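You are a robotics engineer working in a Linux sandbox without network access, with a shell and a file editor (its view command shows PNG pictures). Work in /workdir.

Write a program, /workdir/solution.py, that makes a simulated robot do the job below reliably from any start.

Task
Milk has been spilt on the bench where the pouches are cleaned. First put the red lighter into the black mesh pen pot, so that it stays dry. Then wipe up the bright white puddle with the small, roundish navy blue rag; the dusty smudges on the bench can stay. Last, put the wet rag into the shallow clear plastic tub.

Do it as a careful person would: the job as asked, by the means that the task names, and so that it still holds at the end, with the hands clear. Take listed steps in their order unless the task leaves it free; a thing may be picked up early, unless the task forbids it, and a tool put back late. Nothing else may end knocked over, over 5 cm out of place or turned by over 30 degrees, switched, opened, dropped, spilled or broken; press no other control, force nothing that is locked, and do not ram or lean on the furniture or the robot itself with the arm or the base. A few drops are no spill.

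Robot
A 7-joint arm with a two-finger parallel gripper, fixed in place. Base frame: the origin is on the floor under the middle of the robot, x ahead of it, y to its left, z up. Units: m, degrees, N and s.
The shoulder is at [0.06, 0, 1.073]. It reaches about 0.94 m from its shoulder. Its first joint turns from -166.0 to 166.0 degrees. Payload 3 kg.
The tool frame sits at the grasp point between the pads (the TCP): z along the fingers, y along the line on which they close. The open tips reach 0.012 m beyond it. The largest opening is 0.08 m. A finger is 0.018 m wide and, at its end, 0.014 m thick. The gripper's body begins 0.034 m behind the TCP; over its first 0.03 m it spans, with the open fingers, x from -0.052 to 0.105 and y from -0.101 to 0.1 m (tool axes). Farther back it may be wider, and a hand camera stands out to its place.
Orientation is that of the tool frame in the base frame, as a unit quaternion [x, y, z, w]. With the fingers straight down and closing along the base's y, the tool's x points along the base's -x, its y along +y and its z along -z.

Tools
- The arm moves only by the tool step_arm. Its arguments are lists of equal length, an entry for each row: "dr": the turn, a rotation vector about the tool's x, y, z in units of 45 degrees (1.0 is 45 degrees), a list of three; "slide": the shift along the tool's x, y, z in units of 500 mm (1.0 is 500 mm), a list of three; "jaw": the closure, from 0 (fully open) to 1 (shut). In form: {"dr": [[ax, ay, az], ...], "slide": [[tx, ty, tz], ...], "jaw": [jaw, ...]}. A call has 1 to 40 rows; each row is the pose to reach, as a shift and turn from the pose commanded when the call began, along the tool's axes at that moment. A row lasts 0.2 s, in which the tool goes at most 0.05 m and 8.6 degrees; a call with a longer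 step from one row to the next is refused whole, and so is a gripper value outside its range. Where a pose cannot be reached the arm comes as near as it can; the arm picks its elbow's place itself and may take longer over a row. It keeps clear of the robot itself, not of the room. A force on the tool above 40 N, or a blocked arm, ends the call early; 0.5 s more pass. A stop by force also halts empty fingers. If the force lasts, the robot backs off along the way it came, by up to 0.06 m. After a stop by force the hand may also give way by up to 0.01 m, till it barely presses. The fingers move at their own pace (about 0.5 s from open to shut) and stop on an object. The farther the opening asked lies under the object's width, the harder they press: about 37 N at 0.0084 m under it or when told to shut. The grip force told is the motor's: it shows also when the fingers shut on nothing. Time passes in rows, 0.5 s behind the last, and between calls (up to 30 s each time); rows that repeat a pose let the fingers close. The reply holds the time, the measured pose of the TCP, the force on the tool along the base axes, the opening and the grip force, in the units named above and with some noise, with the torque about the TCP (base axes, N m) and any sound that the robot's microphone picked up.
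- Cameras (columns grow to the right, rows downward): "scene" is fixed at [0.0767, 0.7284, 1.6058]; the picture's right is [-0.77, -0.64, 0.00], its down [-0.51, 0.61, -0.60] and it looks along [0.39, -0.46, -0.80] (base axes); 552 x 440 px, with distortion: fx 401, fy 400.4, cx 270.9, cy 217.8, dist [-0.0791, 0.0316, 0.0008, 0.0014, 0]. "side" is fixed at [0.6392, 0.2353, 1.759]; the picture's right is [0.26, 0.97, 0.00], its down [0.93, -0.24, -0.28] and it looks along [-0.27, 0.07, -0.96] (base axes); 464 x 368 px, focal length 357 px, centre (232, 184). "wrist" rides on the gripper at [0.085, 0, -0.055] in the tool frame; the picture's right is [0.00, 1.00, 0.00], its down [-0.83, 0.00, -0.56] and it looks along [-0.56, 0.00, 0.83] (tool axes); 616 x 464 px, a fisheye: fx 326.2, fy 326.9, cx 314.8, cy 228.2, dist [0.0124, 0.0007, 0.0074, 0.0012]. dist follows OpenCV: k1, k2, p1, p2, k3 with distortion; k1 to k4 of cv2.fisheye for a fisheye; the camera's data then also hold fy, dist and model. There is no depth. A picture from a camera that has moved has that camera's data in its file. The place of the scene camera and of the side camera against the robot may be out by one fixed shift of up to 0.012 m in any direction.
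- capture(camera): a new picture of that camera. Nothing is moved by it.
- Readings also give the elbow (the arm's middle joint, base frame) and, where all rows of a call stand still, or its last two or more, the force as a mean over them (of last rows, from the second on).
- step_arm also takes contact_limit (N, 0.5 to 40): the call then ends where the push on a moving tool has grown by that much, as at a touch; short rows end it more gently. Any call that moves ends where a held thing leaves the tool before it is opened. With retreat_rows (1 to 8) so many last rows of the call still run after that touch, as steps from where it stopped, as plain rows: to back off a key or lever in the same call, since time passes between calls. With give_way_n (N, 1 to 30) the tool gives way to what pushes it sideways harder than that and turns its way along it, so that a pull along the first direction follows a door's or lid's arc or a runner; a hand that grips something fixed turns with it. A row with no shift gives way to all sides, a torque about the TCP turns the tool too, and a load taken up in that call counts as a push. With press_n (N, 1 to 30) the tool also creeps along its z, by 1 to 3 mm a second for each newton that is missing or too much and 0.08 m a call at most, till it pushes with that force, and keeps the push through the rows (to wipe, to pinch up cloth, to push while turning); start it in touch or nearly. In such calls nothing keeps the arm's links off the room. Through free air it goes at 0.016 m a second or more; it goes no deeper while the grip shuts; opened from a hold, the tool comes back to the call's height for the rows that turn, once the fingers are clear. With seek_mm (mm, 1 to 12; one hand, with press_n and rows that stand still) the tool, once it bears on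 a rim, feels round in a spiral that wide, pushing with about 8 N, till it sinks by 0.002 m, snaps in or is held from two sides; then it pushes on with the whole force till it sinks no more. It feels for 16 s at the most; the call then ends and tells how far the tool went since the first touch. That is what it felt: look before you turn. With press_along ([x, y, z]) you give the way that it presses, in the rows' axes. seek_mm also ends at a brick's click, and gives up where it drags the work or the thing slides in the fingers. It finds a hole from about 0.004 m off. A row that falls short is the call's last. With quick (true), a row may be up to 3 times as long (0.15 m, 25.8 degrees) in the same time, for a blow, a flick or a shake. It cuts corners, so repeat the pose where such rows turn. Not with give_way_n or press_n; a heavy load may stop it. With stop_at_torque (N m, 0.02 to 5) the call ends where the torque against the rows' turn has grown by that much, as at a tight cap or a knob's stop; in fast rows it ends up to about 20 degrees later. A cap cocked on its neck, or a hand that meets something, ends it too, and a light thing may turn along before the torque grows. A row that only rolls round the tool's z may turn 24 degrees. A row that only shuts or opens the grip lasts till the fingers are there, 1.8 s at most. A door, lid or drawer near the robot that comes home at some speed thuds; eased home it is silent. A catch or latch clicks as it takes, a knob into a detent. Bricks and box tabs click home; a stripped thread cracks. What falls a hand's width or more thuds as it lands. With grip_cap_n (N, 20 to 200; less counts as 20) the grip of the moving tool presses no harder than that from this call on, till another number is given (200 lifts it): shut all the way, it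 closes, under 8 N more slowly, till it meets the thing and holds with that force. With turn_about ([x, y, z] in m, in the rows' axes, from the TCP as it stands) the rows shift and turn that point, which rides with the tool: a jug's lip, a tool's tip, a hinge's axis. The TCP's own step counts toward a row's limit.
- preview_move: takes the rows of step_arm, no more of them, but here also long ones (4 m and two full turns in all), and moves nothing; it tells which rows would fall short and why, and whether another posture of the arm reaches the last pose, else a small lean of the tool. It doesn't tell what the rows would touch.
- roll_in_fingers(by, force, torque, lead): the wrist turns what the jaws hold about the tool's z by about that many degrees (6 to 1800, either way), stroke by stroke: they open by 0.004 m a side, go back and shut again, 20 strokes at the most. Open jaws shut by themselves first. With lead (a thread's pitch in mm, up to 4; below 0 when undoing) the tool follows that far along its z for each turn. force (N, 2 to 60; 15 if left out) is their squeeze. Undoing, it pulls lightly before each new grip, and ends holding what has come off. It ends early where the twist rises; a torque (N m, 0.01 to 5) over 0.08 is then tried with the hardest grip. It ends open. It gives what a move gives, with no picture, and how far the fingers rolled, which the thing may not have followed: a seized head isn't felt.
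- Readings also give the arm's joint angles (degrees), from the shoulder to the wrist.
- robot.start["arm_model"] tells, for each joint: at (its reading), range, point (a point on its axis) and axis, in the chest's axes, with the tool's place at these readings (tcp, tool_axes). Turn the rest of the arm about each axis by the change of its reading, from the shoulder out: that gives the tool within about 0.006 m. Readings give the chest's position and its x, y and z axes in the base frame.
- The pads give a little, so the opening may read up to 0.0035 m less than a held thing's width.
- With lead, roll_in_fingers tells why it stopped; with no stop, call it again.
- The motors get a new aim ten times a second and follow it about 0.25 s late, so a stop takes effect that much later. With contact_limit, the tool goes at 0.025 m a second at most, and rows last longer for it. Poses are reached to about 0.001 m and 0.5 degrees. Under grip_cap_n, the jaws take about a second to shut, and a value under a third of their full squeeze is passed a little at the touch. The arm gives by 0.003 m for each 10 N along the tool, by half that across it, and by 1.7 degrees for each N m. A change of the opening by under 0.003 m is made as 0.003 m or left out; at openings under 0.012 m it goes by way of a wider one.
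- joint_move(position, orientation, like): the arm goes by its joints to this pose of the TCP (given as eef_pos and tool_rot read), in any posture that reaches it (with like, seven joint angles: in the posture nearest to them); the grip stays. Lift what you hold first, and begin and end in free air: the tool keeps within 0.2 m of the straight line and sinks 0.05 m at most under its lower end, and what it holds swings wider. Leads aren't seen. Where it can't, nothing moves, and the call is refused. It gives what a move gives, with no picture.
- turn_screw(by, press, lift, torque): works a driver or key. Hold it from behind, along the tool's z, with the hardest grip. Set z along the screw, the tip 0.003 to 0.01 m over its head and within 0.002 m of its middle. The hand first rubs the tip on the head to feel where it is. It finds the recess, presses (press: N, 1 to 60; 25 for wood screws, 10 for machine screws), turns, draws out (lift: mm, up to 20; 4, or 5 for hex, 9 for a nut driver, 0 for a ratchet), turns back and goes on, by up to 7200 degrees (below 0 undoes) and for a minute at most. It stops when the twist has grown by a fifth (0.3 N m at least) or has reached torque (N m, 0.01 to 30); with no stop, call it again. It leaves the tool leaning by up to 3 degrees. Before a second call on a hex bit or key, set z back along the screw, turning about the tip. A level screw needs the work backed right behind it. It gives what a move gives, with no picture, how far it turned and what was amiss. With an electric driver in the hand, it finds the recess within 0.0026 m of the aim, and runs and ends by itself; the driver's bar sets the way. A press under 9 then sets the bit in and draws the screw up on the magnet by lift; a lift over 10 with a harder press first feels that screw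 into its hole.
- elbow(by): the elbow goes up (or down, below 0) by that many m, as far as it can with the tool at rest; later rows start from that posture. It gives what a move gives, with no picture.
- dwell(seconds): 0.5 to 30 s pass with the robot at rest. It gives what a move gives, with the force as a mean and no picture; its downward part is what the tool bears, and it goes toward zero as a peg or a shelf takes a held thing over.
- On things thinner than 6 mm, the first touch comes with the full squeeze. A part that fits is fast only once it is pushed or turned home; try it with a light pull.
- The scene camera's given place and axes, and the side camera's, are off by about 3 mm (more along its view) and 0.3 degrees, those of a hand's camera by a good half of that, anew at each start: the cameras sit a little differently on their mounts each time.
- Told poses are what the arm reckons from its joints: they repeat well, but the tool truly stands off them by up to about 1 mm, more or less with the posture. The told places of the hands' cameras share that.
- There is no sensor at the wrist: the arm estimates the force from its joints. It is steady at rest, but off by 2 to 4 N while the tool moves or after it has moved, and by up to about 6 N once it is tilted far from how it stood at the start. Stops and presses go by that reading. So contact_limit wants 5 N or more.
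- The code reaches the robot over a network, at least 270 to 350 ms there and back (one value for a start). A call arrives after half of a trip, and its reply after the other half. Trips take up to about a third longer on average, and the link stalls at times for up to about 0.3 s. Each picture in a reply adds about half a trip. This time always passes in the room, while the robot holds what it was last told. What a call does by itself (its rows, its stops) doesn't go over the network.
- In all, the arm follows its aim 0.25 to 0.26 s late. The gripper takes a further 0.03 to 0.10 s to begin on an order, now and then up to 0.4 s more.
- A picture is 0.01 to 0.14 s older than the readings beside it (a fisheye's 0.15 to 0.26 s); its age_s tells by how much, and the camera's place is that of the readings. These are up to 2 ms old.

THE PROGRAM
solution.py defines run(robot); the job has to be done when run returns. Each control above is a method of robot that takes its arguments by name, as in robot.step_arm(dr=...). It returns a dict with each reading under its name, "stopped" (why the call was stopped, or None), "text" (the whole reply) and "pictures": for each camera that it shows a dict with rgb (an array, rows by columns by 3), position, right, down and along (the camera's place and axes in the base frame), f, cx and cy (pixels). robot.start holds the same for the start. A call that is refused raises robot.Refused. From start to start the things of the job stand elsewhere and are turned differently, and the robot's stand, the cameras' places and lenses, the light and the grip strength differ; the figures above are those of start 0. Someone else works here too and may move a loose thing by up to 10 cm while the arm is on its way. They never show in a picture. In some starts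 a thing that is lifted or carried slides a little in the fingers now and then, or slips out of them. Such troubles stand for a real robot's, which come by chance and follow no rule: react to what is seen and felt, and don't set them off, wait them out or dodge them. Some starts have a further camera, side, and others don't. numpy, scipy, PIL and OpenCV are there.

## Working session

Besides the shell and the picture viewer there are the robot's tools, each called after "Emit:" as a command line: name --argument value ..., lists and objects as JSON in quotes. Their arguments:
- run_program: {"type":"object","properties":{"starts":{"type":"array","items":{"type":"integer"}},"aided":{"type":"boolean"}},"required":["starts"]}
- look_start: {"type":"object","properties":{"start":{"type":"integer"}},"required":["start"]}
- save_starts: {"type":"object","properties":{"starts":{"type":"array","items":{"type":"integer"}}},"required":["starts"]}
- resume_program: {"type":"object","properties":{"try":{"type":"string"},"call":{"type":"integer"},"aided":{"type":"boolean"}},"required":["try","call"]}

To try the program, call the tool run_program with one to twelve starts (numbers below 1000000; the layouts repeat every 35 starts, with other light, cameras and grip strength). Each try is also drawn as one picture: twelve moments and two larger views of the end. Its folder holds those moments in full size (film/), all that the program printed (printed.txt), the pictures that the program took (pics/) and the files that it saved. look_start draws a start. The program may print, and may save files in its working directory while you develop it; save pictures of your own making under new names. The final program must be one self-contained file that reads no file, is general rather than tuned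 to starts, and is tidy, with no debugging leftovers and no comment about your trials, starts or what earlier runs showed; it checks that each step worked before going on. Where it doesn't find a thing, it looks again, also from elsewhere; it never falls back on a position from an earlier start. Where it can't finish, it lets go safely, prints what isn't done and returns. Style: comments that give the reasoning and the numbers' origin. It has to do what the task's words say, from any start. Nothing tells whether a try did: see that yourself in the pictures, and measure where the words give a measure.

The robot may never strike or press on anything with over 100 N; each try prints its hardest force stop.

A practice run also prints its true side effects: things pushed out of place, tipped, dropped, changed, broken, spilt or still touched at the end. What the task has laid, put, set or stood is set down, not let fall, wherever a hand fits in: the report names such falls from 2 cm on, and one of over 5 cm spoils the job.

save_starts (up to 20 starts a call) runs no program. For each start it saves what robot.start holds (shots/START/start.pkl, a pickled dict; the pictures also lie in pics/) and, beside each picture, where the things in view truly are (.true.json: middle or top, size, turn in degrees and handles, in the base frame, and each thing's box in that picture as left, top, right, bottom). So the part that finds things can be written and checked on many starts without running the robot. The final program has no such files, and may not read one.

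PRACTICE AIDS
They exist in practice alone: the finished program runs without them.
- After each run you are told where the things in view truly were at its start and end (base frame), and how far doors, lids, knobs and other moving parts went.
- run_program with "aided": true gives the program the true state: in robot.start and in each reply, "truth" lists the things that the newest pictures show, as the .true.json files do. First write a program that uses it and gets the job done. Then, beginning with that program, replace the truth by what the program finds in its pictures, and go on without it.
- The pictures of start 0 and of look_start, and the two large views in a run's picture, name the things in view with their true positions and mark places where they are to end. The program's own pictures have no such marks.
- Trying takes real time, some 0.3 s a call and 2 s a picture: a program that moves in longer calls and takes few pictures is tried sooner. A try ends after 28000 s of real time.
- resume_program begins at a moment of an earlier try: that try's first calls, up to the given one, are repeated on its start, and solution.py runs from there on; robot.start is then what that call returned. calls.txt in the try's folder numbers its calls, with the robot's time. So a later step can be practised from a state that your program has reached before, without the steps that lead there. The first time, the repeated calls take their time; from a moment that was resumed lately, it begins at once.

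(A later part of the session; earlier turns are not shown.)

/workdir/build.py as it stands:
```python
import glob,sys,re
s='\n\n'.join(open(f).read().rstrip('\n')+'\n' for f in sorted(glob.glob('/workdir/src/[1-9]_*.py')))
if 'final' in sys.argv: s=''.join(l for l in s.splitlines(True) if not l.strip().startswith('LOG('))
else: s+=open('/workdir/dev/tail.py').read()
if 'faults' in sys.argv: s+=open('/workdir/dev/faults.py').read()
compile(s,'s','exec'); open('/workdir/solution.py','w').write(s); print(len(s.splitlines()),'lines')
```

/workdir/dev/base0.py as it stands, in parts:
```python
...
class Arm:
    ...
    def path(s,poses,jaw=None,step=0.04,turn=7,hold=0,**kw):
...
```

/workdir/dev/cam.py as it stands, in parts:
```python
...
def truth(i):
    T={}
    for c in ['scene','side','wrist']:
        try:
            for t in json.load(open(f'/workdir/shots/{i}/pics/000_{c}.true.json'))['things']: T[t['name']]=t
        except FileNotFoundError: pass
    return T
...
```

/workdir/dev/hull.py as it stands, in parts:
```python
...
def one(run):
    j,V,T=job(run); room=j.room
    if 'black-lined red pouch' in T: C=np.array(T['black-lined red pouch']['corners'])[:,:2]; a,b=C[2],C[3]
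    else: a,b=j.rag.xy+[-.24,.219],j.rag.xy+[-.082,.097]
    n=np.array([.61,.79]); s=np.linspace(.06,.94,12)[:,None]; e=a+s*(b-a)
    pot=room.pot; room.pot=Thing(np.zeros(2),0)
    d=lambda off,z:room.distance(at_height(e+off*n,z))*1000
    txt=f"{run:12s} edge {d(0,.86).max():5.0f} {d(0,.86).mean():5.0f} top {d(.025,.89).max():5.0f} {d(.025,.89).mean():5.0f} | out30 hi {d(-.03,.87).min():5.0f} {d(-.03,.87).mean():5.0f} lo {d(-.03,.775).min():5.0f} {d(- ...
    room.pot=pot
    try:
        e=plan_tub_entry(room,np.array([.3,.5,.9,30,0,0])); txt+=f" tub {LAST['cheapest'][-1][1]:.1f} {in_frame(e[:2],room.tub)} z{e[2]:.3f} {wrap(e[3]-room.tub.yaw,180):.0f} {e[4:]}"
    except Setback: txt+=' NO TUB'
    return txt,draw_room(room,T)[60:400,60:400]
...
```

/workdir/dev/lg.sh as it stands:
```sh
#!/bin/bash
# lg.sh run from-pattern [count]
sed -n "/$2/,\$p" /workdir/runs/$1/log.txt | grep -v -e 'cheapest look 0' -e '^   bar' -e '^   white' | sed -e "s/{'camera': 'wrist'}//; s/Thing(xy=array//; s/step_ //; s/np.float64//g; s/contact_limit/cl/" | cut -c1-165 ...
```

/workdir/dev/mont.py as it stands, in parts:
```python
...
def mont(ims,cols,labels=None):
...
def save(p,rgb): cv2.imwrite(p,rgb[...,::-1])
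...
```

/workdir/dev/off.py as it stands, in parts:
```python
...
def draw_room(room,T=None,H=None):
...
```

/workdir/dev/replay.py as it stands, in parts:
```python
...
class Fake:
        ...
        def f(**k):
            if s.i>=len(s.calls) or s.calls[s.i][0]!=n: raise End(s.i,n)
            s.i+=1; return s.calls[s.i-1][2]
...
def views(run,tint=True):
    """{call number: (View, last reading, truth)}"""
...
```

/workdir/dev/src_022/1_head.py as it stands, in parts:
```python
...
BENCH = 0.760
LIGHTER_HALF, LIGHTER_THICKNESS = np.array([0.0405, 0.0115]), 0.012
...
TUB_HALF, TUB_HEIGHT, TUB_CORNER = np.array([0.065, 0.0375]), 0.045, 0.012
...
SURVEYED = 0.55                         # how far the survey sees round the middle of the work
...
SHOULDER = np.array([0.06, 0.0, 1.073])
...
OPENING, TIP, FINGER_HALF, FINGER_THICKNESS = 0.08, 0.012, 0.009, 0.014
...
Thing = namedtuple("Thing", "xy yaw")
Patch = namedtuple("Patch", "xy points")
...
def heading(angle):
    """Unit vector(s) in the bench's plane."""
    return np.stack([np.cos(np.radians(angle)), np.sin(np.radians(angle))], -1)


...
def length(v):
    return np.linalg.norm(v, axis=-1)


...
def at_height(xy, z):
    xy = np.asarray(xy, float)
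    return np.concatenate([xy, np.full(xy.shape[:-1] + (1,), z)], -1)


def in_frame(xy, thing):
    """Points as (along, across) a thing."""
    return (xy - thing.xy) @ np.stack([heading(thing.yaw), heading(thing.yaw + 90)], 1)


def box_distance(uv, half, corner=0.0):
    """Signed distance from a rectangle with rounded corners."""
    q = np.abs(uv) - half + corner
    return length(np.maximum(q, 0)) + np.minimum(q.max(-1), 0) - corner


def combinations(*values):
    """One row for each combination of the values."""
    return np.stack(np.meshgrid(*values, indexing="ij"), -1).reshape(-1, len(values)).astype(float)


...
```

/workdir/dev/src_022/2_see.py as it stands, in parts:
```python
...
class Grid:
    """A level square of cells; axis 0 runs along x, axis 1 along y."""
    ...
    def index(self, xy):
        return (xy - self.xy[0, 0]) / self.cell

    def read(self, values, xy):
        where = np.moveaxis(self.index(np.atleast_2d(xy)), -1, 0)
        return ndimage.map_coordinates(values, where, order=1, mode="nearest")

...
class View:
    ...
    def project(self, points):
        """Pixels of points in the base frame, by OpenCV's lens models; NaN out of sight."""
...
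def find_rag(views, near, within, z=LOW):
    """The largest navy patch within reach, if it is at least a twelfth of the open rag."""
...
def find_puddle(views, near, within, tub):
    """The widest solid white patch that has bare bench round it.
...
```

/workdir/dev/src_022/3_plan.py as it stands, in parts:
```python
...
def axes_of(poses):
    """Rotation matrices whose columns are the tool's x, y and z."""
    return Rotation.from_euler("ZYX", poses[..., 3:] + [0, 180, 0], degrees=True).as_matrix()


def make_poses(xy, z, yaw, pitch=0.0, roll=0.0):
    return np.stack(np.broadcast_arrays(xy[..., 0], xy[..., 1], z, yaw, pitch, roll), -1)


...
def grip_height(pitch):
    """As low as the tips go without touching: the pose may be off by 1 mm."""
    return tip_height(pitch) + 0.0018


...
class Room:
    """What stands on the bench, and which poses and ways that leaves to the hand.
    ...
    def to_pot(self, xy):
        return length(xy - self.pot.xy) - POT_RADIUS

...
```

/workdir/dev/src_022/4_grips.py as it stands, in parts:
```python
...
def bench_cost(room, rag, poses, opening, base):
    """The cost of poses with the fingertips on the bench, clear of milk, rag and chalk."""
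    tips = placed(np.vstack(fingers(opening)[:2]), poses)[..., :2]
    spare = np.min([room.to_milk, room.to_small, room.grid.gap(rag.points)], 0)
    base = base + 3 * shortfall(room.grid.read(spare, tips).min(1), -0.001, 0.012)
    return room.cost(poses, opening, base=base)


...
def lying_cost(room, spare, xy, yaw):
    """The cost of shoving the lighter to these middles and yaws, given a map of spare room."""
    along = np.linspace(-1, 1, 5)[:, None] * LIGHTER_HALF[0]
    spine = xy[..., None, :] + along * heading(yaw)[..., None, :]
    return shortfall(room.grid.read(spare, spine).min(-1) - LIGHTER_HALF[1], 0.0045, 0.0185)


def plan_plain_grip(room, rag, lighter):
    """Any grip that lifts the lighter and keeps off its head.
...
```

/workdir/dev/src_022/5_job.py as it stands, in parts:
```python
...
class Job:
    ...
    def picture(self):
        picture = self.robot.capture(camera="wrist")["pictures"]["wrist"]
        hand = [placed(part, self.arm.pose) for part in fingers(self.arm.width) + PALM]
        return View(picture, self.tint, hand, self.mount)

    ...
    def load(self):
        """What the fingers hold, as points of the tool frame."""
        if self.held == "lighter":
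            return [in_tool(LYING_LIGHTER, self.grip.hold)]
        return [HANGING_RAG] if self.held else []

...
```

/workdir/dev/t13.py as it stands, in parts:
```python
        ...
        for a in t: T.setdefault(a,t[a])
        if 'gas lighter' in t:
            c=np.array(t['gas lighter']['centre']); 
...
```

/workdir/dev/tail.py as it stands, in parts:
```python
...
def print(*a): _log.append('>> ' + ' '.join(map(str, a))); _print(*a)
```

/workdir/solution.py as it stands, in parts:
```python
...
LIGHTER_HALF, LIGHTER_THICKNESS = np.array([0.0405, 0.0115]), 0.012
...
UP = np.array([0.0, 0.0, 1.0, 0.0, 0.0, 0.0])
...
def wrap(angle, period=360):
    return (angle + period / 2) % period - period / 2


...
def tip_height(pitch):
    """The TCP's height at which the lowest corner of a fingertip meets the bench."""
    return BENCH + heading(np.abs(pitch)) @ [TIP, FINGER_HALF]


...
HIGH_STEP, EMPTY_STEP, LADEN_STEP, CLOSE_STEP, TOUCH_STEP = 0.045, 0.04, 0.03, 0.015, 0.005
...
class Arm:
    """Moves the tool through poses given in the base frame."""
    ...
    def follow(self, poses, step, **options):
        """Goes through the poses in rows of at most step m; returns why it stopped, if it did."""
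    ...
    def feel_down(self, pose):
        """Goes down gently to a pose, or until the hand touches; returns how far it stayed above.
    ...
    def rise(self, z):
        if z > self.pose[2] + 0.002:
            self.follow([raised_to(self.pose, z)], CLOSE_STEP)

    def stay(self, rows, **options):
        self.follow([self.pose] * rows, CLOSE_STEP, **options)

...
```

```bash
cd /workdir/dev; cat mcl.py; cat room.py | head -30; ../dev/lg.sh 023_start29 '^14 ' 30; cat > u2.py <<'EOF'
from replay import *
run=sys.argv[1]
V=views(run); ks=sorted(V)[:7]; vs=[V[k][0] for k in ks]; T=V[ks[-1]][2]
print(T['black-lined red pouch'],T['gas lighter'])
c=find_rag(vs,np.array([.55,.58]),.2).xy
pot,tub,li,rag=(f(vs,c,SURVEYED) for f in (find_pot,find_tub,find_lighter,find_rag)); pud=find_puddle(vs,c,SURVEYED,tub)
room=Room(vs,c,pot,tub,li,pud)
pickle.dump((room.__dict__|{'grid':None,'pot':tuple(pot),'tub':tuple(tub)},c,tuple(li),tuple(rag),tuple(pud),T,LAST['heights'][-1][0]),open(f'/tmp/room_{run}.pkl','wb'))
print(li)
H=LAST['heights'][-1][0]; g=Grid(li.xy,.16,.0005)
h=ndimage.map_coordinates(H,np.moveaxis(room.grid.index(g.xy),-1,0),order=0)
im=cv2.applyColorMap((h/0.22*255).astype(np.uint8),cv2.COLORMAP_TURBO)[...,::-1].copy()
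im[np.abs(box_distance(in_frame(g.xy,li),LIGHTER_HALF))<.0005]=255
t=T['black-lined red pouch']
im[np.abs(box_distance(in_frame(g.xy,Thing(np.array(t['centre'][:2]),t['yaw'])),np.array(t['size'][:2])/2))<.0005]=255
ims=[np.rot90(im)]
for k in sorted(V)[:9]:
    v=V[k][0]
    if length(v.eye[:2]-li.xy)<.2:
        uv=np.nan_to_num(v.project(at_height(g.xy,BENCH)),nan=-9).astype(np.float32)
        ims.append(np.rot90(cv2.remap(v.picture['rgb'],uv[...,0],uv[...,1],1))); print(k,v.eye)
save('a.png',mont(ims[:4],2))
EOF
python u2.py 023_start29
```

```text
from replay import *
from multiprocessing import Pool
U=np.array([.79,-.61]); Vv=np.array([.61,.79])
def job(run):
    W=views(run); k=list(W)[:7]; V=[W[i][0] for i in k]; T=W[k[-1]][2]
    c=np.array(T['navy wiping rag']['centre'][:2])
    pot,tub,li,rag=(f(V,c,.55) for f in (find_pot,find_tub,find_lighter,find_rag)); pud=find_puddle(V,c,.55,tub)
    return Room(V,c,pot,tub,li,pud),rag,T
def one(run):
    room,rag,T=job(run); rng=np.random.default_rng(1); g=room.grid; t0=time.time()
    im=np.ascontiguousarray(cv2.resize(np.rot90(draw_room(room,T),-1),None,fx=3,fy=3,interpolation=0))
    spare=np.min([room.to_milk,room.to_small,room.to_edge,room.to_tall,room.to_pot(g.xy),g.gap(rag.points)],0); n=[0]*4
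    while time.time()-t0<230:
        L=Thing(rag.xy+rng.uniform(-.25,-.09)*U+rng.uniform(-.22,-.04)*Vv+rng.uniform(.05,.1)*heading(rng.uniform(0,360)),rng.uniform(-180,180))
        sp=L.xy+np.linspace(-1,1,5)[:,None]*.04*heading(L.yaw)
        if g.read(spare,sp).min()<.022: continue
        f=plan_foot_grip(room,rag,L); k=0
        if f.cost>=7:
            o=plan_plain_grip(room,rag,L); k=1
            if o.cost>4:
                m=plan_nudge(room,rag,L)
                if m.cost<o.cost: o=m; k=2
            if f.cost<=o.cost+5: k=0 if np.isfinite(f.cost) else 3
        n[k]+=1
        if k>=2 or n[k]<15:
            p=(g.index(sp[[0,-1]])[:,::-1]*6+3).astype(int); c=[(0,255,0),(255,255,0),(255,140,0),(255,0,0)][k]
            cv2.line(im,tuple(p[0]),tuple(p[1]),c,1+2*(k==3)); cv2.circle(im,tuple(p[0]),3,c,-1)
    print(run,n)
    return np.rot90(im)[420:1120,150:900]
with Pool(2) as p: o=p.map(one,sys.argv[1:])
save('a.png',mont([np.ascontiguousarray(i) for i in o],2,sys.argv[1:]))
from replay import *
ims=[]
for run in sys.argv[1:]:
    r=Fake(run); j=Job(r); j.survey(); room=j.room
    ims.append(draw_room(room,views(run)[12][2])[20:420,20:440])
if len(ims)==1:
    V=[x[2]['pictures']['wrist']['rgb'] for x in r.calls if x[0]=='capture'][:6]
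    save('a.png',mont([cv2.resize(ims[0],None,fx=2,fy=2,interpolation=0),cv2.resize(mont(V,2),None,fx=.62,fy=.62)],2))
else: save('a.png',mont(ims,4,sys.argv[1:]))
14 capture 
   mount 470 [-0.5537 -1.5467  2.577 ] [-0.2552  0.0166 -0.0964] 0.002 0.0005944208813576602
   pot ([0.4096, 0.4201]), yaw=0.0) 0.6286594271659851
   tub ([0.7331, 0.2441]), yaw=131.0) 0.6333543658256531
   foot grip [   0.3794    0.6813    0.7762 -209.7449   20.        0.    ] inf
   other Grip(pose=array([   0.4076,    0.6652,    0.7762, -239.7449,  -20.    ,    0.    ]), opening=(0.052000000000000005), hold=array([   0.    ,    0.    ,    0.
>> found no room for the hand at the lighter; trying again
   route 0.0 0.0 0.04132667990088304
15 14  t41.2 p[0.3636, 0.6522, 0.9295] F[0.9, 1.3, -0.5] w0.0801/0.0 q[71, 32, -4, 100, -39, 34, -99]  
16 capture 
   foot grip [   0.38      0.6808    0.7762 -209.7449   20.        0.    ] inf
   other Grip(pose=array([   0.4082,    0.6647,    0.7762, -239.7449,  -20.    ,    0.    ]), opening=(0.052000000000000005), hold=array([   0.    ,    0.    ,    0.
>> found no room for the hand at the lighter; trying again
   route 0.0 0.0 0.03247793157467088
17 6  t44.5 p[0.3646, 0.6505, 0.9297] F[0.7, 0.9, 0.0] w0.0801/0.0 q[71, 32, -4, 100, -39, 34, -99]  
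18 capture 
   foot grip [   0.38      0.6808    0.7762 -209.9817   20.        0.    ] inf
   other Grip(pose=array([   0.4082,    0.6645,    0.7762, -239.9817,  -20.    ,    0.    ]), opening=(0.052000000000000005), hold=array([   0.    ,    0.    ,    0.
>> found no room for the hand at the lighter; trying again
   route 0.0 0.0 0.03306121560093302
19 6  t48.0 p[0.3646, 0.6506, 0.9296] F[1.5, 0.4, 0.2] w0.0801/0.2 q[71, 32, -4, 100, -39, 35, -100]  
20 capture 
   foot grip [   0.3799    0.6808    0.7762 -209.7449   20.        0.    ] inf
   other Grip(pose=array([   0.4081,    0.6646,    0.7762, -239.7449,  -20.    ,    0.    ]), opening=(0.052000000000000005), hold=array([   0.    ,    0.    ,    0.
>> found no room for the hand at the lighter; trying again
   route 0.0 0.0 0.032581711136200196
21 6  t51.4 p[0.3634, 0.6516, 0.9309] F[1.8, 0.6, -0.6] w0.0801/0.0 q[71, 32, -4, 100, -39, 34, -99]  
22 capture 
   foot grip [   0.3797    0.6809    0.7762 -209.7448   20.        0.    ] inf
   other Grip(pose=array([   0.4079,    0.6648,    0.7762, -239.7448,  -20.    ,    0.    ]), opening=(0.052000000000000005), hold=array([   0.    ,    0.    ,    0.
{'name': 'black-lined red pouch', 'centre': [0.415, 0.759, 0.828], 'corners': [[0.514, 0.722, 0.793], [0.356, 0.843, 0.792], [0.32, 0.798, 0.862], [0.479, 0.676, 0.863]], 'top_z': 0.898} {'name': 'gas lighter', 'centre': [0.408, 0.666, 0.766], 'size': [0.081, 0.023, 0.012], 'yaw': 150.0, 'tilt': 0, 'foot_top_z': [0.76, 0.772]}
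Thing(xy=array([0.408, 0.665]), yaw=np.float64(150.2549934387207))Traceback (most recent call last):
  File "/workdir/dev/u2.py", line 15, in <module>
    im[np.abs(box_distance(in_frame(g.xy,Thing(np.array(t['centre'][:2]),t['yaw'])),np.array(t['size'][:2])/2))<.0005]=255
                                                                         ~^^^^^^^
KeyError: 'yaw'
```

View /workdir/dev/a.png

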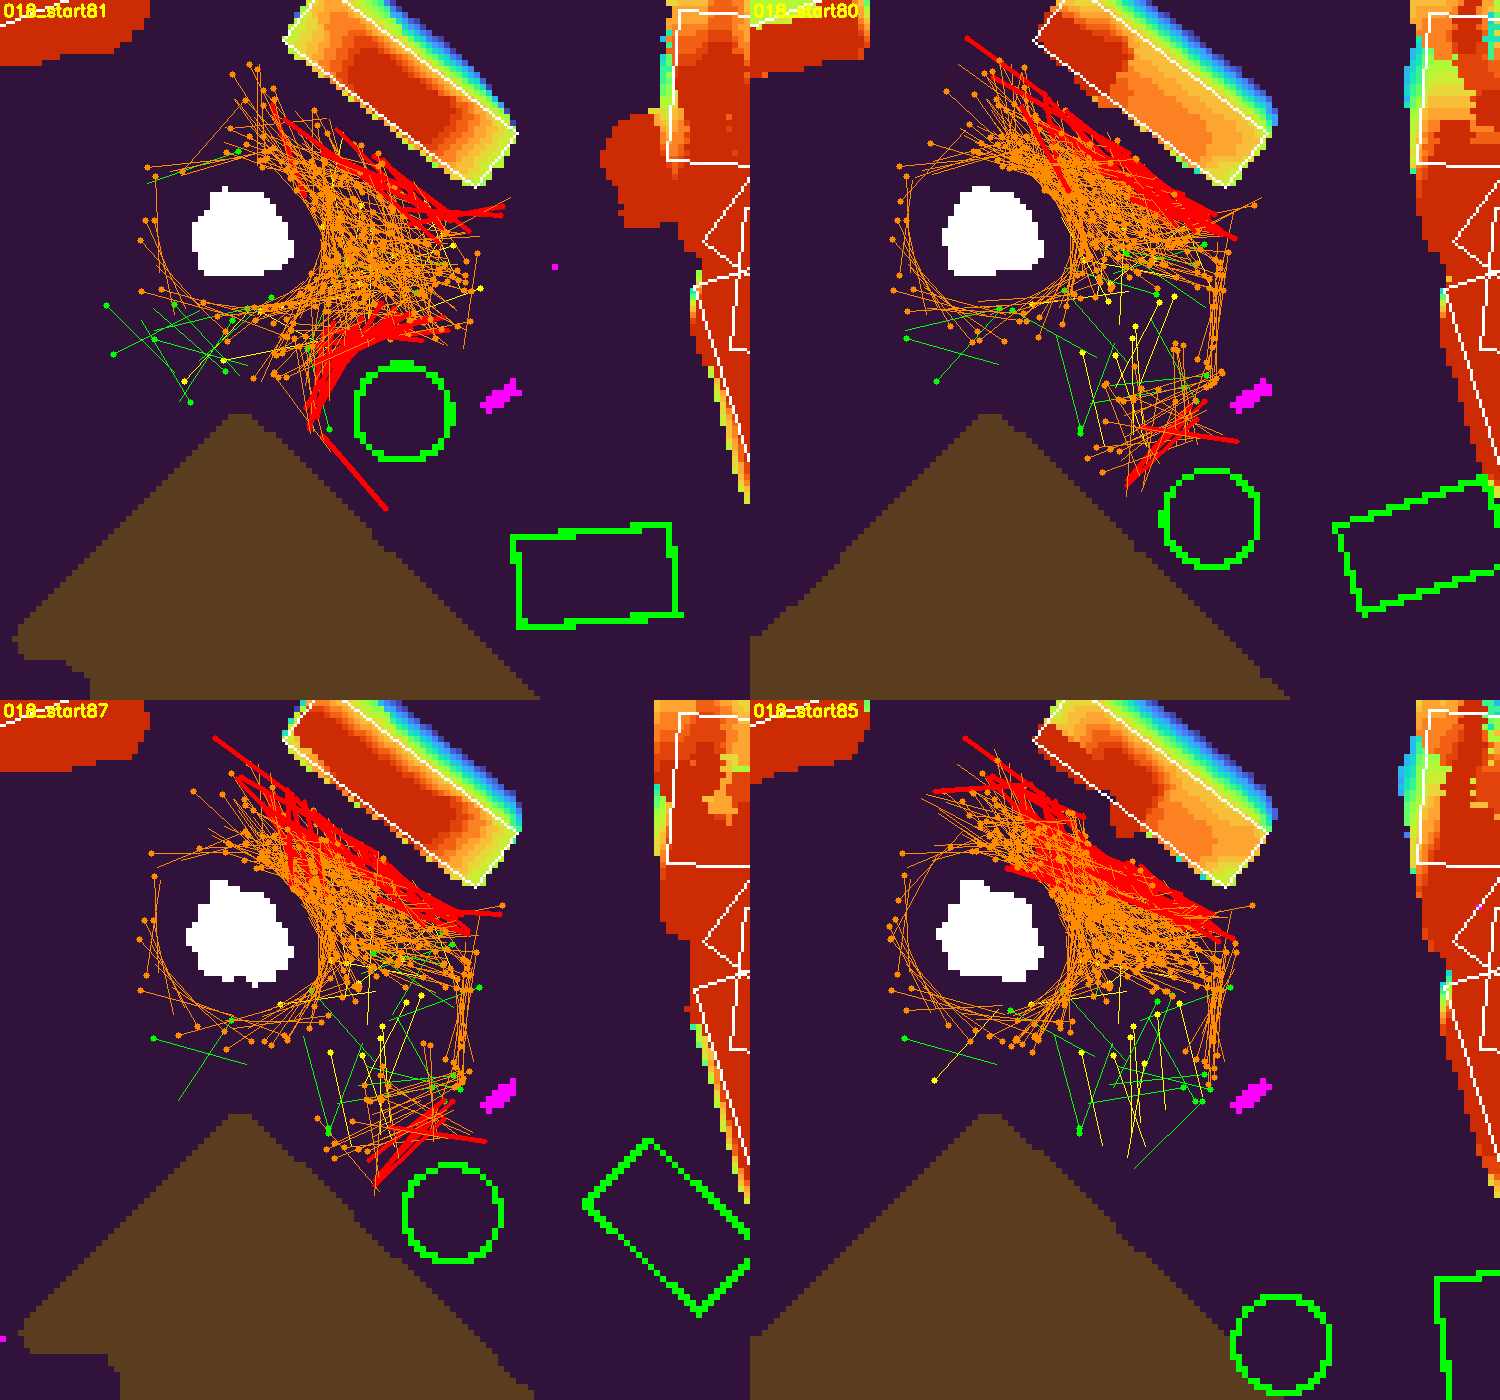

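```bash
cd /workdir/dev; python - <<'EOF'
s=open('u2.py').read()
s=s.replace("im[np.abs(box_distance(in_frame(g.xy,Thing(np.array(t['centre'][:2]),t['yaw'])),np.array(t['size'][:2])/2))<.0005]=255","cv2.polylines(im,[(g.index(np.array(t['corners'])[:,:2])[:,::-1]+.5).astype(np.int32)],True,(255,255,255))")
open('u2.py','w').write(s)
EOF
python u2.py 023_start29 && echo done
```

```text
{'name': 'black-lined red pouch', 'centre': [0.415, 0.759, 0.828], 'corners': [[0.514, 0.722, 0.793], [0.356, 0.843, 0.792], [0.32, 0.798, 0.862], [0.479, 0.676, 0.863]], 'top_z': 0.898} {'name': 'gas lighter', 'centre': [0.408, 0.666, 0.766], 'size': [0.081, 0.023, 0.012], 'yaw': 150.0, 'tilt': 0, 'foot_top_z': [0.76, 0.772]}
Thing(xy=array([0.408, 0.665]), yaw=np.float64(150.2549934387207))
12 [0.4975 0.675  1.1481]
14 [0.2941 0.7699 1.148 ]
16 [0.4078 0.6674 1.0181]
18 [0.4089 0.6656 1.0182]
done
```

View /workdir/dev/a.png

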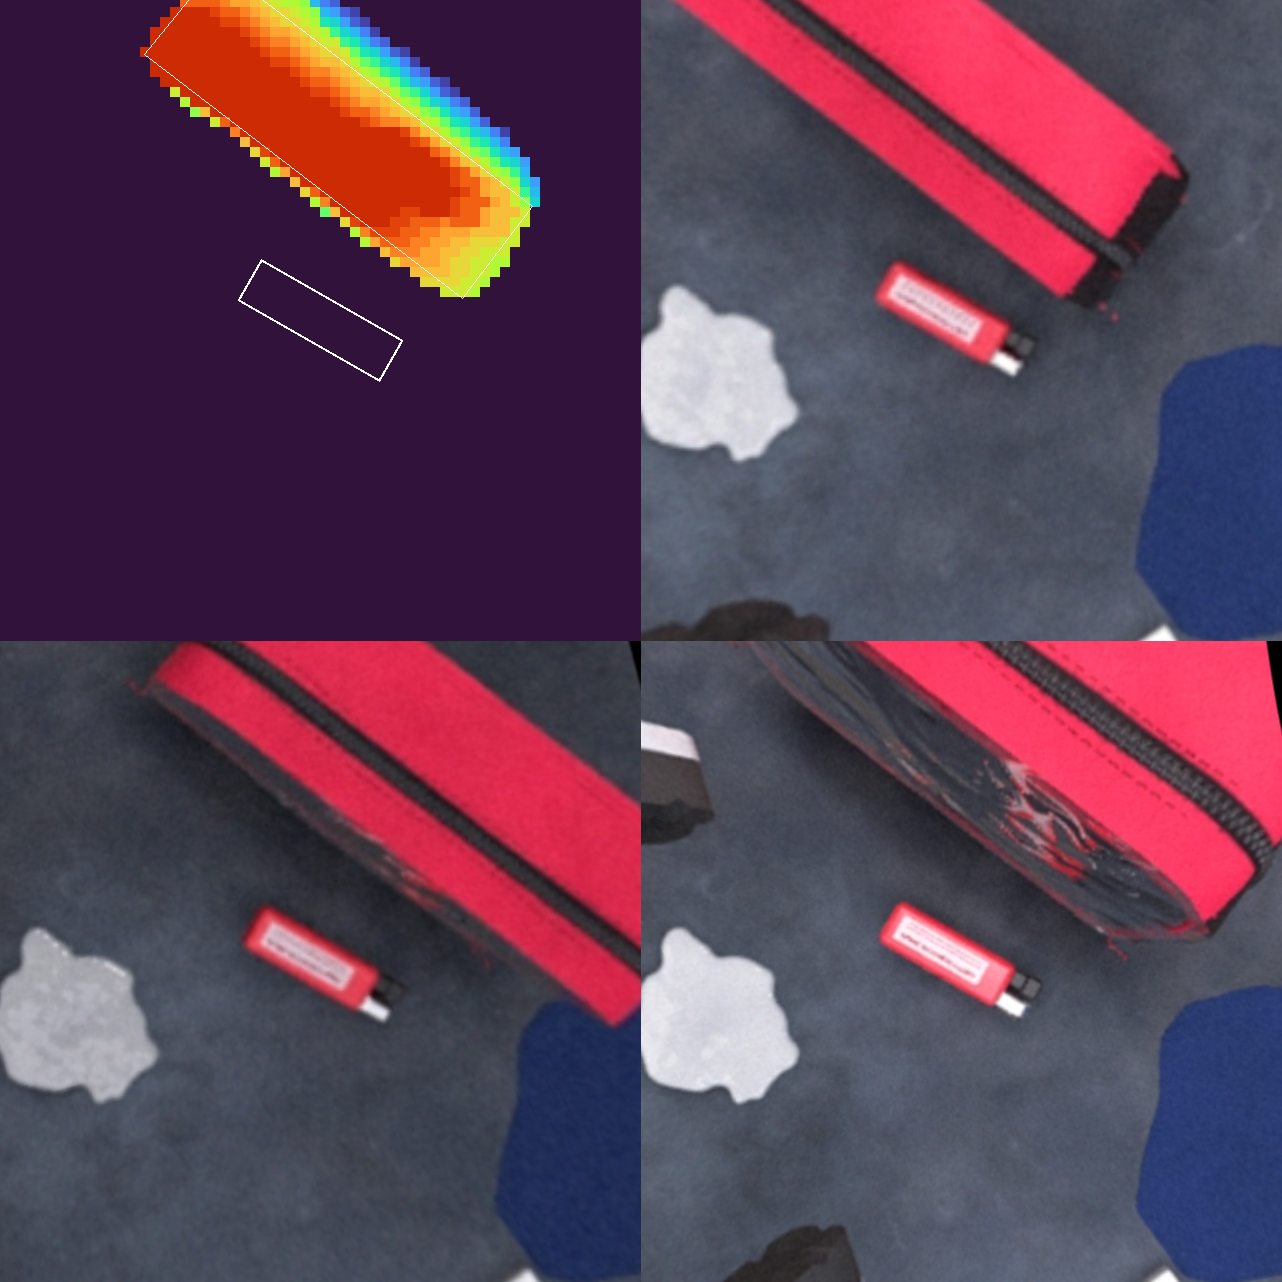

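```bash
cd /workdir/dev; cat > rm.py <<'EOF'
from replay import *
import os
def room_of(run):
    f=f'/tmp/room2_{run}.pkl'
    if not os.path.exists(f):
        V=views(run); ks=sorted(V)[:7]; vs=[V[k][0] for k in ks]; T=V[ks[-1]][2]
        c=find_rag(vs,np.array([.55,.58]),.2).xy
        pot,tub,li,rag=(g(vs,c,SURVEYED) for g in (find_pot,find_tub,find_lighter,find_rag)); pud=find_puddle(vs,c,SURVEYED,tub)
        room=Room(vs,c,pot,tub,li,pud)
        pickle.dump((room.__dict__|{'grid':None,'pot':tuple(pot),'tub':tuple(tub)},c,tuple(li),tuple(rag),tuple(pud),T,LAST['heights'][-1][0]),open(f,'wb'))
    d,c,li,rag,pud,T,H=pickle.load(open(f,'rb'))
    room=Room.__new__(Room); room.__dict__=d; room.grid=Grid(c,SURVEYED+.05,.005); room.pot=Thing(*d['pot']); room.tub=Thing(*d['tub']); room.H=H
    return room,Thing(*li),Patch(*rag),Patch(*pud),T
EOF
cat > u3.py <<'EOF'
from rm import *
room,lighter,rag,pud,T=room_of(sys.argv[1])
spare = np.min([room.to_milk, room.to_small, room.to_edge, room.to_tall, room.to_pot(room.grid.xy)], 0)
skew, flip, pitch = combinations(range(-30, 31, 10), range(-360, 361, 180), range(-28, 29, 7)).T
behind = LIGHTER_HALF[1] + 0.003 + np.abs(heading(skew)) @ [FINGER_HALF, FINGER_THICKNESS]
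for end, side, stroke in combinations([-1, 0, 1], [1], [0.02, 0.035,.05,.065]):
    way = lighter.yaw + 90 * side
    pushed = Thing(lighter.xy + stroke / (1 + abs(end)) * heading(way), lighter.yaw + 1000 * stroke * end * side)
    xy = lighter.xy + 0.035 * end * heading(lighter.yaw) - behind[:, None] * heading(way)
    poses = make_poses(xy, grip_height(pitch), way + skew + flip, pitch)
    poses[:, :2] -= (axes_of(poses) @ [0, 0, TIP])[:, :2]
    t=time.time()
    cost = bench_cost(room, rag, poses, 0.0, (skew / 30) ** 2 + (pitch / 40) ** 2)
    print(end,side,stroke,plan_plain_grip(room, rag, pushed).cost, lying_cost(room, spare, *pushed),cost.min(),poses[cost.argmin()],round(time.time()-t,2))
EOF
python u3.py 023_start29; ../dev/lg.sh 023_start27 '^14 ' 14; grep -l 'other Nudge' ../runs/*/log.txt
```

```text
-1.0 1.0 0.02 inf 0.0 inf [   0.4578    0.6759    0.7766 -149.745   -28.        0.    ] 0.05
-1.0 1.0 0.035 3.5285598937805864 0.0 inf [   0.4578    0.6759    0.7766 -149.745   -28.        0.    ] 0.04
-1.0 1.0 0.05 1.2977098550138841 0.0 inf [   0.4578    0.6759    0.7766 -149.745   -28.        0.    ] 0.04
-1.0 1.0 0.065 0.25 0.0 inf [   0.4578    0.6759    0.7766 -149.745   -28.        0.    ] 0.04
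0.0 1.0 0.02 inf 0.0 inf [   0.4274    0.6933    0.7766 -149.745   -28.        0.    ] 0.06
0.0 1.0 0.035 inf 0.0 inf [   0.4274    0.6933    0.7766 -149.745   -28.        0.    ] 0.06
0.0 1.0 0.05 9.047258822469573 0.09231992464825724 inf [   0.4274    0.6933    0.7766 -149.745   -28.        0.    ] 0.07
0.0 1.0 0.065 5.616267664759707 3.900798008905817 inf [   0.4274    0.6933    0.7766 -149.745   -28.        0.    ] 0.04
1.0 1.0 0.02 inf 0.0 8.154189127272723 [  0.3865   0.6979   0.7766  60.255  -28.       0.    ] 0.05
1.0 1.0 0.035 4.358033303390839 0.0 8.154189127272723 [  0.3865   0.6979   0.7766  60.255  -28.       0.    ] 0.06
1.0 1.0 0.05 0.8693311905708758 0.0 8.154189127272723 [  0.3865   0.6979   0.7766  60.255  -28.       0.    ] 0.06
1.0 1.0 0.065 0.25 0.0 8.154189127272723 [  0.3865   0.6979   0.7766  60.255  -28.       0.    ] 0.06
14 capture 
   mount 482 [0.9043 1.6092 0.7079] [-0.1012  0.004   0.1577] 0.002 0.000688853179830409
   pot ([0.4373, 0.5074]), yaw=0.0) 0.5904221534729004
   tub ([0.6863, 0.4134]), yaw=164.0) 0.7247750163078308
   foot grip [   0.3981    0.744     0.7762 -254.0546   20.        0.    ] inf
   other Grip(pose=array([   0.407 ,    0.7128,    0.7762, -284.0546,  -20.    ,    0.    ]), opening=(0.052000000000000005), hold=array([   0.    ,    0.    ,    0.
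>> found no room for the hand at the lighter; trying again
   route 0.0 0.0 0.03570263155150116
15 30  t43.9 p[0.3616, 0.7092, 0.9282] F[-1.5, 0.1, 1.5] w0.08/0.0 q[64, 45, 10, 78, -44, 54, -88]  
16 capture 
   foot grip [   0.3977    0.7438    0.7762 -254.0546   20.        0.    ] inf
   other Grip(pose=array([  0.4066,   0.7126,   0.7762,  75.9454, -20.    ,   0.    ]), opening=(0.052000000000000005), hold=array([  0.    ,   0.    ,   0.7762,   0
   cheapest lay the lighter down 4.068144016257791 194 2848
   route 0.0 0.5 0.005691268932358078
../runs/014_start11/log.txt
../runs/014_start5/log.txt
../runs/015_start40/log.txt
../runs/015_start46/log.txt
../runs/018_start75/log.txt
../runs/018_start81/log.txt
```

```bash
cd /workdir; python build.py; cat >> solution.py <<'EOF'

def _run(robot):
    arm = Arm(robot)
    def L():
        o = robot.capture(camera="wrist")
        t = [x for x in o['truth'] if x['name'] == 'gas lighter'][0]
        return Thing(np.array(t['centre'][:2]), t['yaw']), t
    arm.opening = 0.0
    for way_off, dist, pitch, force, turn in ((90, .03, -25, 5, 0), (180, .03, -25, 3, 0), (90, .03, -10, 3, 0), (90, .02, 0, 3, 20), (-90, .015, -20, 2, 0)):
        l, t = L()
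        pose = make_poses(l.xy + .005 * heading(l.yaw), tip_height(pitch) + LIGHTER_THICKNESS, wrap(l.yaw - 90 - 60, 180) + 60, pitch)
        pose[:2] -= (axes_of(pose) @ [FINGER_HALF * -np.sign(pitch), 0, TIP])[:2]
        arm.follow([pose + .15 * UP, pose + .03 * UP], .03) if arm.pose[2] > .9 else arm.follow([pose + .03 * UP], .03)
        arm.feel_down(pose + .002 * UP)
        arm.stay(4, press_n=force)
        a = arm.pose.copy()
        end = a + np.r_[dist * heading(l.yaw + way_off), 0, turn, 0, 0]
        s = arm.follow([end], TOUCH_STEP, press_n=force)
        b = arm.pose.copy(); F = robot.calls[-1][2]['contact_force']
        arm.rise(pose[2] + .03)
        m, t = L()
        print(pitch, force, 'dz', round(a[2] - pose[2], 4), 'hand', (b - a)[:4], 'lighter', m.xy - l.xy, m.yaw - l.yaw, t['tilt'], F, s)
EOF
```

```text
1657 lines
```

Emit:
resume_program --try "023_start29" --call 15 --aided true

```text
start 29: the program ran to its end; ended at 93 s after 35 calls; force stops 0; side effects: none; picture: runs/024_start29/film.png
truly, at the start (base frame, m): gas lighter middle [0.408, 0.666, 0.766], turned 150.0 degrees; pen pot middle [0.411, 0.421, 0.809], turned 146.0 degrees; navy wiping rag middle [0.56, 0.579, 0.761], its own corners [[0.495, 0.542, 0.761], [0.539, 0.504, 0.761], [0.638, 0.567, 0.761], [0.559, 0.654, 0.761]], 100% lying open; clear plastic tub middle [0.735, 0.244, 0.782], turned -49.0 degrees; grey-lined red pouch middle [0.063, 0.851, 0.847]
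truly, at the end (base frame, m): gas lighter middle [0.408, 0.616, 0.766], turned 155.0 degrees; pen pot middle [0.411, 0.421, 0.809], turned 146.0 degrees; navy wiping rag middle [0.56, 0.579, 0.761], its own corners [[0.495, 0.542, 0.761], [0.539, 0.504, 0.761], [0.638, 0.567, 0.761], [0.559, 0.654, 0.761]], 100% lying open; clear plastic tub middle [0.735, 0.244, 0.782], turned -49.0 degrees; lighter key middle [0.443, 0.606, 0.766], slid to -0.0 (shut 0.0, open 0.005); black-lined red pouch middle [0.415, 0.759, 0.828]; tailor's chalk middle [0.5, 0.5, 0.763], turned 35.0 degrees; spray bottle middle [0.299, 0.933, 0.823], turned 93.0 degrees; cord end middle [0.122, 0.813, 0.762], turned 22.0 degrees; spray head middle [0.299, 0.948, 0.912], turned 93.0 degrees; narrow teal pouch middle [0.742, 0.753, 0.81]; deep teal pouch middle [0.753, 0.517, 0.87]; slim red pouch middle [0.78, 0.62, 0.778]; curl of cut thread middle [0.549, 0.969, 0.761]; shallow teal pouch middle [0.79, 0.591, 0.82]; grey-lined red pouch middle [0.063, 0.851, 0.847]
truly, parts that move: spray trigger turns from 0 (shut) to 20 (open) degrees: -0 at the start, -0 to -0 on the way, -0 at the end; lighter key slides from 0 (shut) to 5 (open) mm: -0 at the start, -0 to -0 on the way, -0 at the end
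-25 5 dz 0.0001 hand [-0.0141 -0.0257  0.      0.1823] lighter [-0.014 -0.025] 0.0 0 [1.4, 1.1, 4.7] None
-25 3 dz 0.0001 hand [ 0.0254 -0.0149  0.0001  0.    ] lighter [ 0.024 -0.014] 0.0 0 [-2.3, 1.9, 2.3] None
-10 3 dz 0.0011 hand [-0.0159 -0.0259 -0.001  -0.0092] lighter [-0.012 -0.019] 1.0 0 [0.9, 2.0, 3.6] None
0 3 dz 0.0007 hand [-0.0097 -0.0171 -0.0005 19.8976] lighter [-0.003 -0.003] 4.0 0 [2.4, 1.3, 3.8] None
-20 2 dz 0.0 hand [ 0.0063  0.0136  0.     -0.    ] lighter [0.005 0.011] 0.0 0 [-1.7, -1.1, 2.8] None
```

```bash
cd /workdir/dev; cat > u4.py <<'EOF'
from off import *
D={20:([.327,.437,-179],[.43,.321],[.56,.508],[.732,.189,-134]),21:([.35,.484,72],[.509,.389],[.56,.578],[.731,.273,-71]),22:([.36,.552,-149],[.472,.482],[.595,.614],[.761,.323,-52]),23:([.383,.645,-118],[.36,.477],[.524,.614],[.527,.356,54]),24:([.433,.665,-118],[.354,.577],[.56,.649],[.629,.48,-59]),25:([.417,.55,145],[.454,.395],[.595,.543],[.667,.24,-115]),26:([.362,.458,-72],[.589,.245],[.595,.543],[.75,.273,177]),27:([.406,.714,106],[.436,.508],[.631,.578],[.685,.415,164]),28:([.326,.54,-106],[.368,.436],[.489,.578],[.572,.362,73]),29:([.408,.666,150],[.411,.421],[.56,.579],[.735,.244,-49]),30:([.356,.556,-135],[.459,.429],[.525,.614],[.632,.311,0]),31:([.409,.601,-98],[.457,.494],[.56,.649],[.591,.331,139])}
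for i in range(20):
    T=truth(i)
    try: D[i]=(T['gas lighter']['centre'][:2]+[T['gas lighter']['yaw']],T['pen pot']['centre'][:2],T['navy wiping rag']['centre'][:2],T['clear plastic tub']['centre'][:2]+[T['clear plastic tub']['yaw']])
    except KeyError as e: print(i,e)
pickle.dump(D,open('layouts.pkl','wb'))
from rm import *
room,li,rag,pud,T=room_of('023_start29')
g=room.grid; room.pot=Thing(np.array([9,9]),0); room.tub=Thing(np.array([9,9]),0)
im=np.ascontiguousarray(cv2.resize(np.rot90(draw_room(room,T,room.H),-1),None,fx=4,fy=4,interpolation=0))
px=lambda p:tuple((g.index(np.array(p))[::-1]*8+4).astype(int).tolist())
for i,(l,p,r,t) in D.items():
    o=np.array([.56,.579])-r
    a,b=(np.array(l[:2])+o+s*.04*heading(l[2]) for s in (-1,1)); cv2.line(im,px(a),px(b),(255,80,80),2); cv2.putText(im,str(i),px(a),0,.4,(255,255,255))
    cv2.circle(im,px(p+o),64,(0,255,0),1); cv2.putText(im,str(i),px(p+o),0,.4,(0,255,0))
    c=np.array(t[:2])+o+np.array([[1,1],[1,-1],[-1,-1],[-1,1]])*TUB_HALF@heading(np.array([t[2],t[2]+90]))
    cv2.polylines(im,[np.array([px(x) for x in c])],True,(0,200,255)); cv2.putText(im,str(i),px(np.array(t[:2])+o),0,.4,(0,200,255))
    cv2.circle(im,px(SHOULDER[:2]+o),4,(255,255,0),-1)
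save('a.png',np.rot90(im)[520:1880,0:1560][:1300:,::][::1,::1])
print(sorted(set(tuple(np.round(d[2],2)) for d in D.values())))
EOF
python u4.py | sed 's/np.float64//g'
```

```text
[((0.49), (0.58)), ((0.52), (0.54)), ((0.52), (0.61)), ((0.56), (0.51)), ((0.56), (0.58)), ((0.56), (0.65)), ((0.6), (0.54)), ((0.6), (0.61)), ((0.63), (0.58))]
```

View /workdir/dev/a.png

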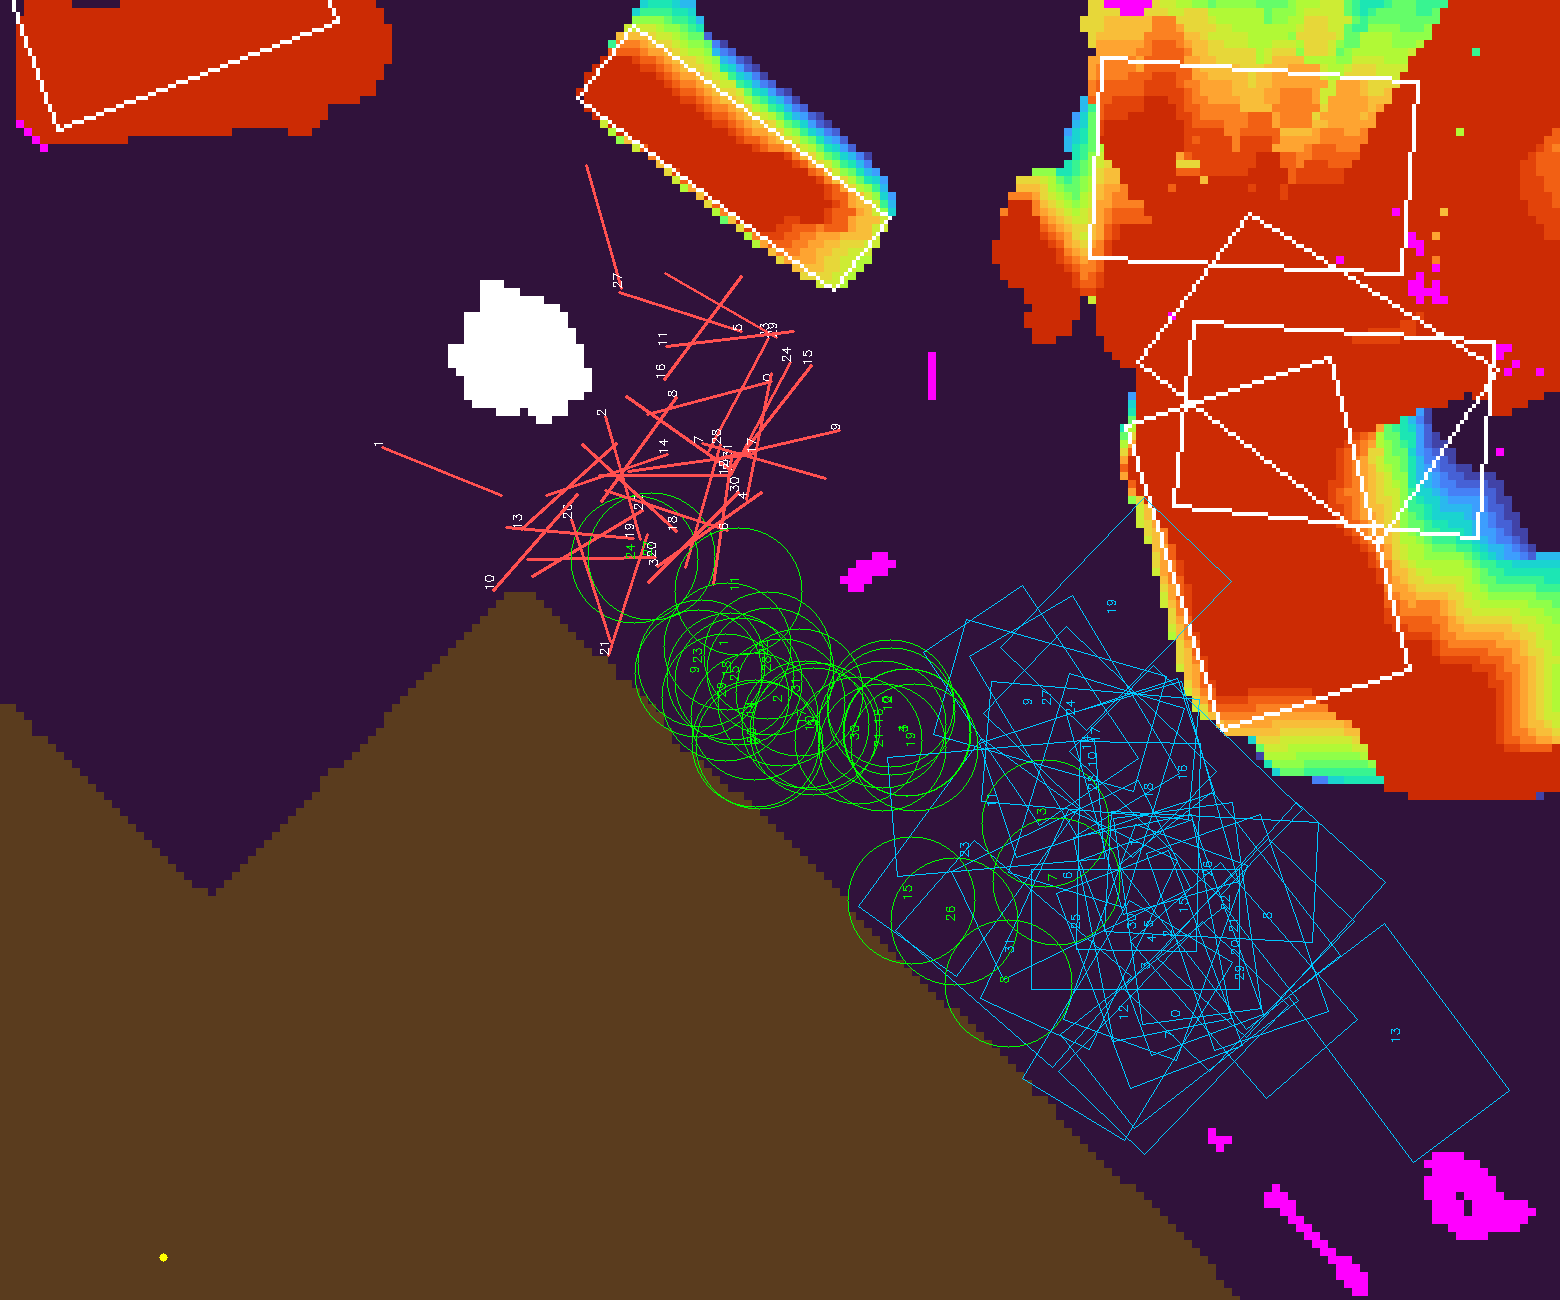

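```bash
cd /workdir; ls src; grep -n "LOG(" src/*.py | cut -c1-150 | head -50; grep -n "def spaced\|def choose\|def plan_wipe\|def plan_nudge\|def lying_cost\|def bench_cost" src/*.py; nproc
```

```text
1_head.py
2_see.py
3_plan.py
4_grips.py
5_job.py
src/2_see.py:167:    LOG("mount", len(shifts) // 2, fit.x[:3] * 1000, np.degrees(fit.x[3:]), np.median(np.abs(shifts)), np.median(np.abs(fit.fun)))
src/2_see.py:267:    LOG("pot", pot, score)
src/2_see.py:282:    LOG("rim", xy - pot.xy, score)
src/2_see.py:292:    LOG("tub", tub, score)
src/2_see.py:299:    LOG("tub at", seen and seen.xy - tub.xy, score)
src/2_see.py:338:        LOG("bar", centre, sides, likeness_to_head(view, Thing(centre, yaw + 180)) - likeness_to_head(view, Thing(centre, yaw)), quie
src/2_see.py:363:    LOG("lighter at", low, high)
src/2_see.py:386:    LOG("hold", hold, score.max())
src/2_see.py:416:        LOG("white", points.mean(0), len(points) * 4e-2, width, quiet=True)
src/3_plan.py:125:    LOG("cheapest", what, float(np.min(cost)), int(np.isfinite(cost).sum()), len(cost))
src/3_plan.py:155:        LOG("heights", heights, quiet=True)
src/3_plan.py:242:        LOG("route", strain(best[1:-1]).max(), ease, self.clearance(best, opening, load).min(), quiet=True)
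src/5_job.py:332:            LOG("foot grip", foot.pose, foot.cost)
src/5_job.py:338:            LOG("other", other)
src/5_job.py:366:            LOG("entry", inside)
src/5_job.py:404:        LOG("red in pot", red.sum())
src/5_job.py:434:        LOG("rag", self.rag.xy, seen and seen.xy, pose)
src/5_job.py:453:        LOG("milk", milk.sum())
src/5_job.py:488:        LOG("in tub", rag and (np.mean(room.to_tub(rag.points) < 0.004), room.to_tub(rag.points).max()))
src/5_job.py:501:        LOG("tub entry", entry, in_frame(entry[:2], room.tub), wrap(entry[3] - room.tub.yaw, 180))
src/3_plan.py:26:def spaced(poses):
src/3_plan.py:199:    def choose(self, what, poses, opening, base, load=(), into=None):
src/4_grips.py:35:def bench_cost(room, rag, poses, opening, base):
src/4_grips.py:61:def lying_cost(room, spare, xy, yaw):
src/4_grips.py:89:def plan_nudge(room, rag, lighter):
src/4_grips.py:167:def plan_wipe(room, start, milk):
2
```

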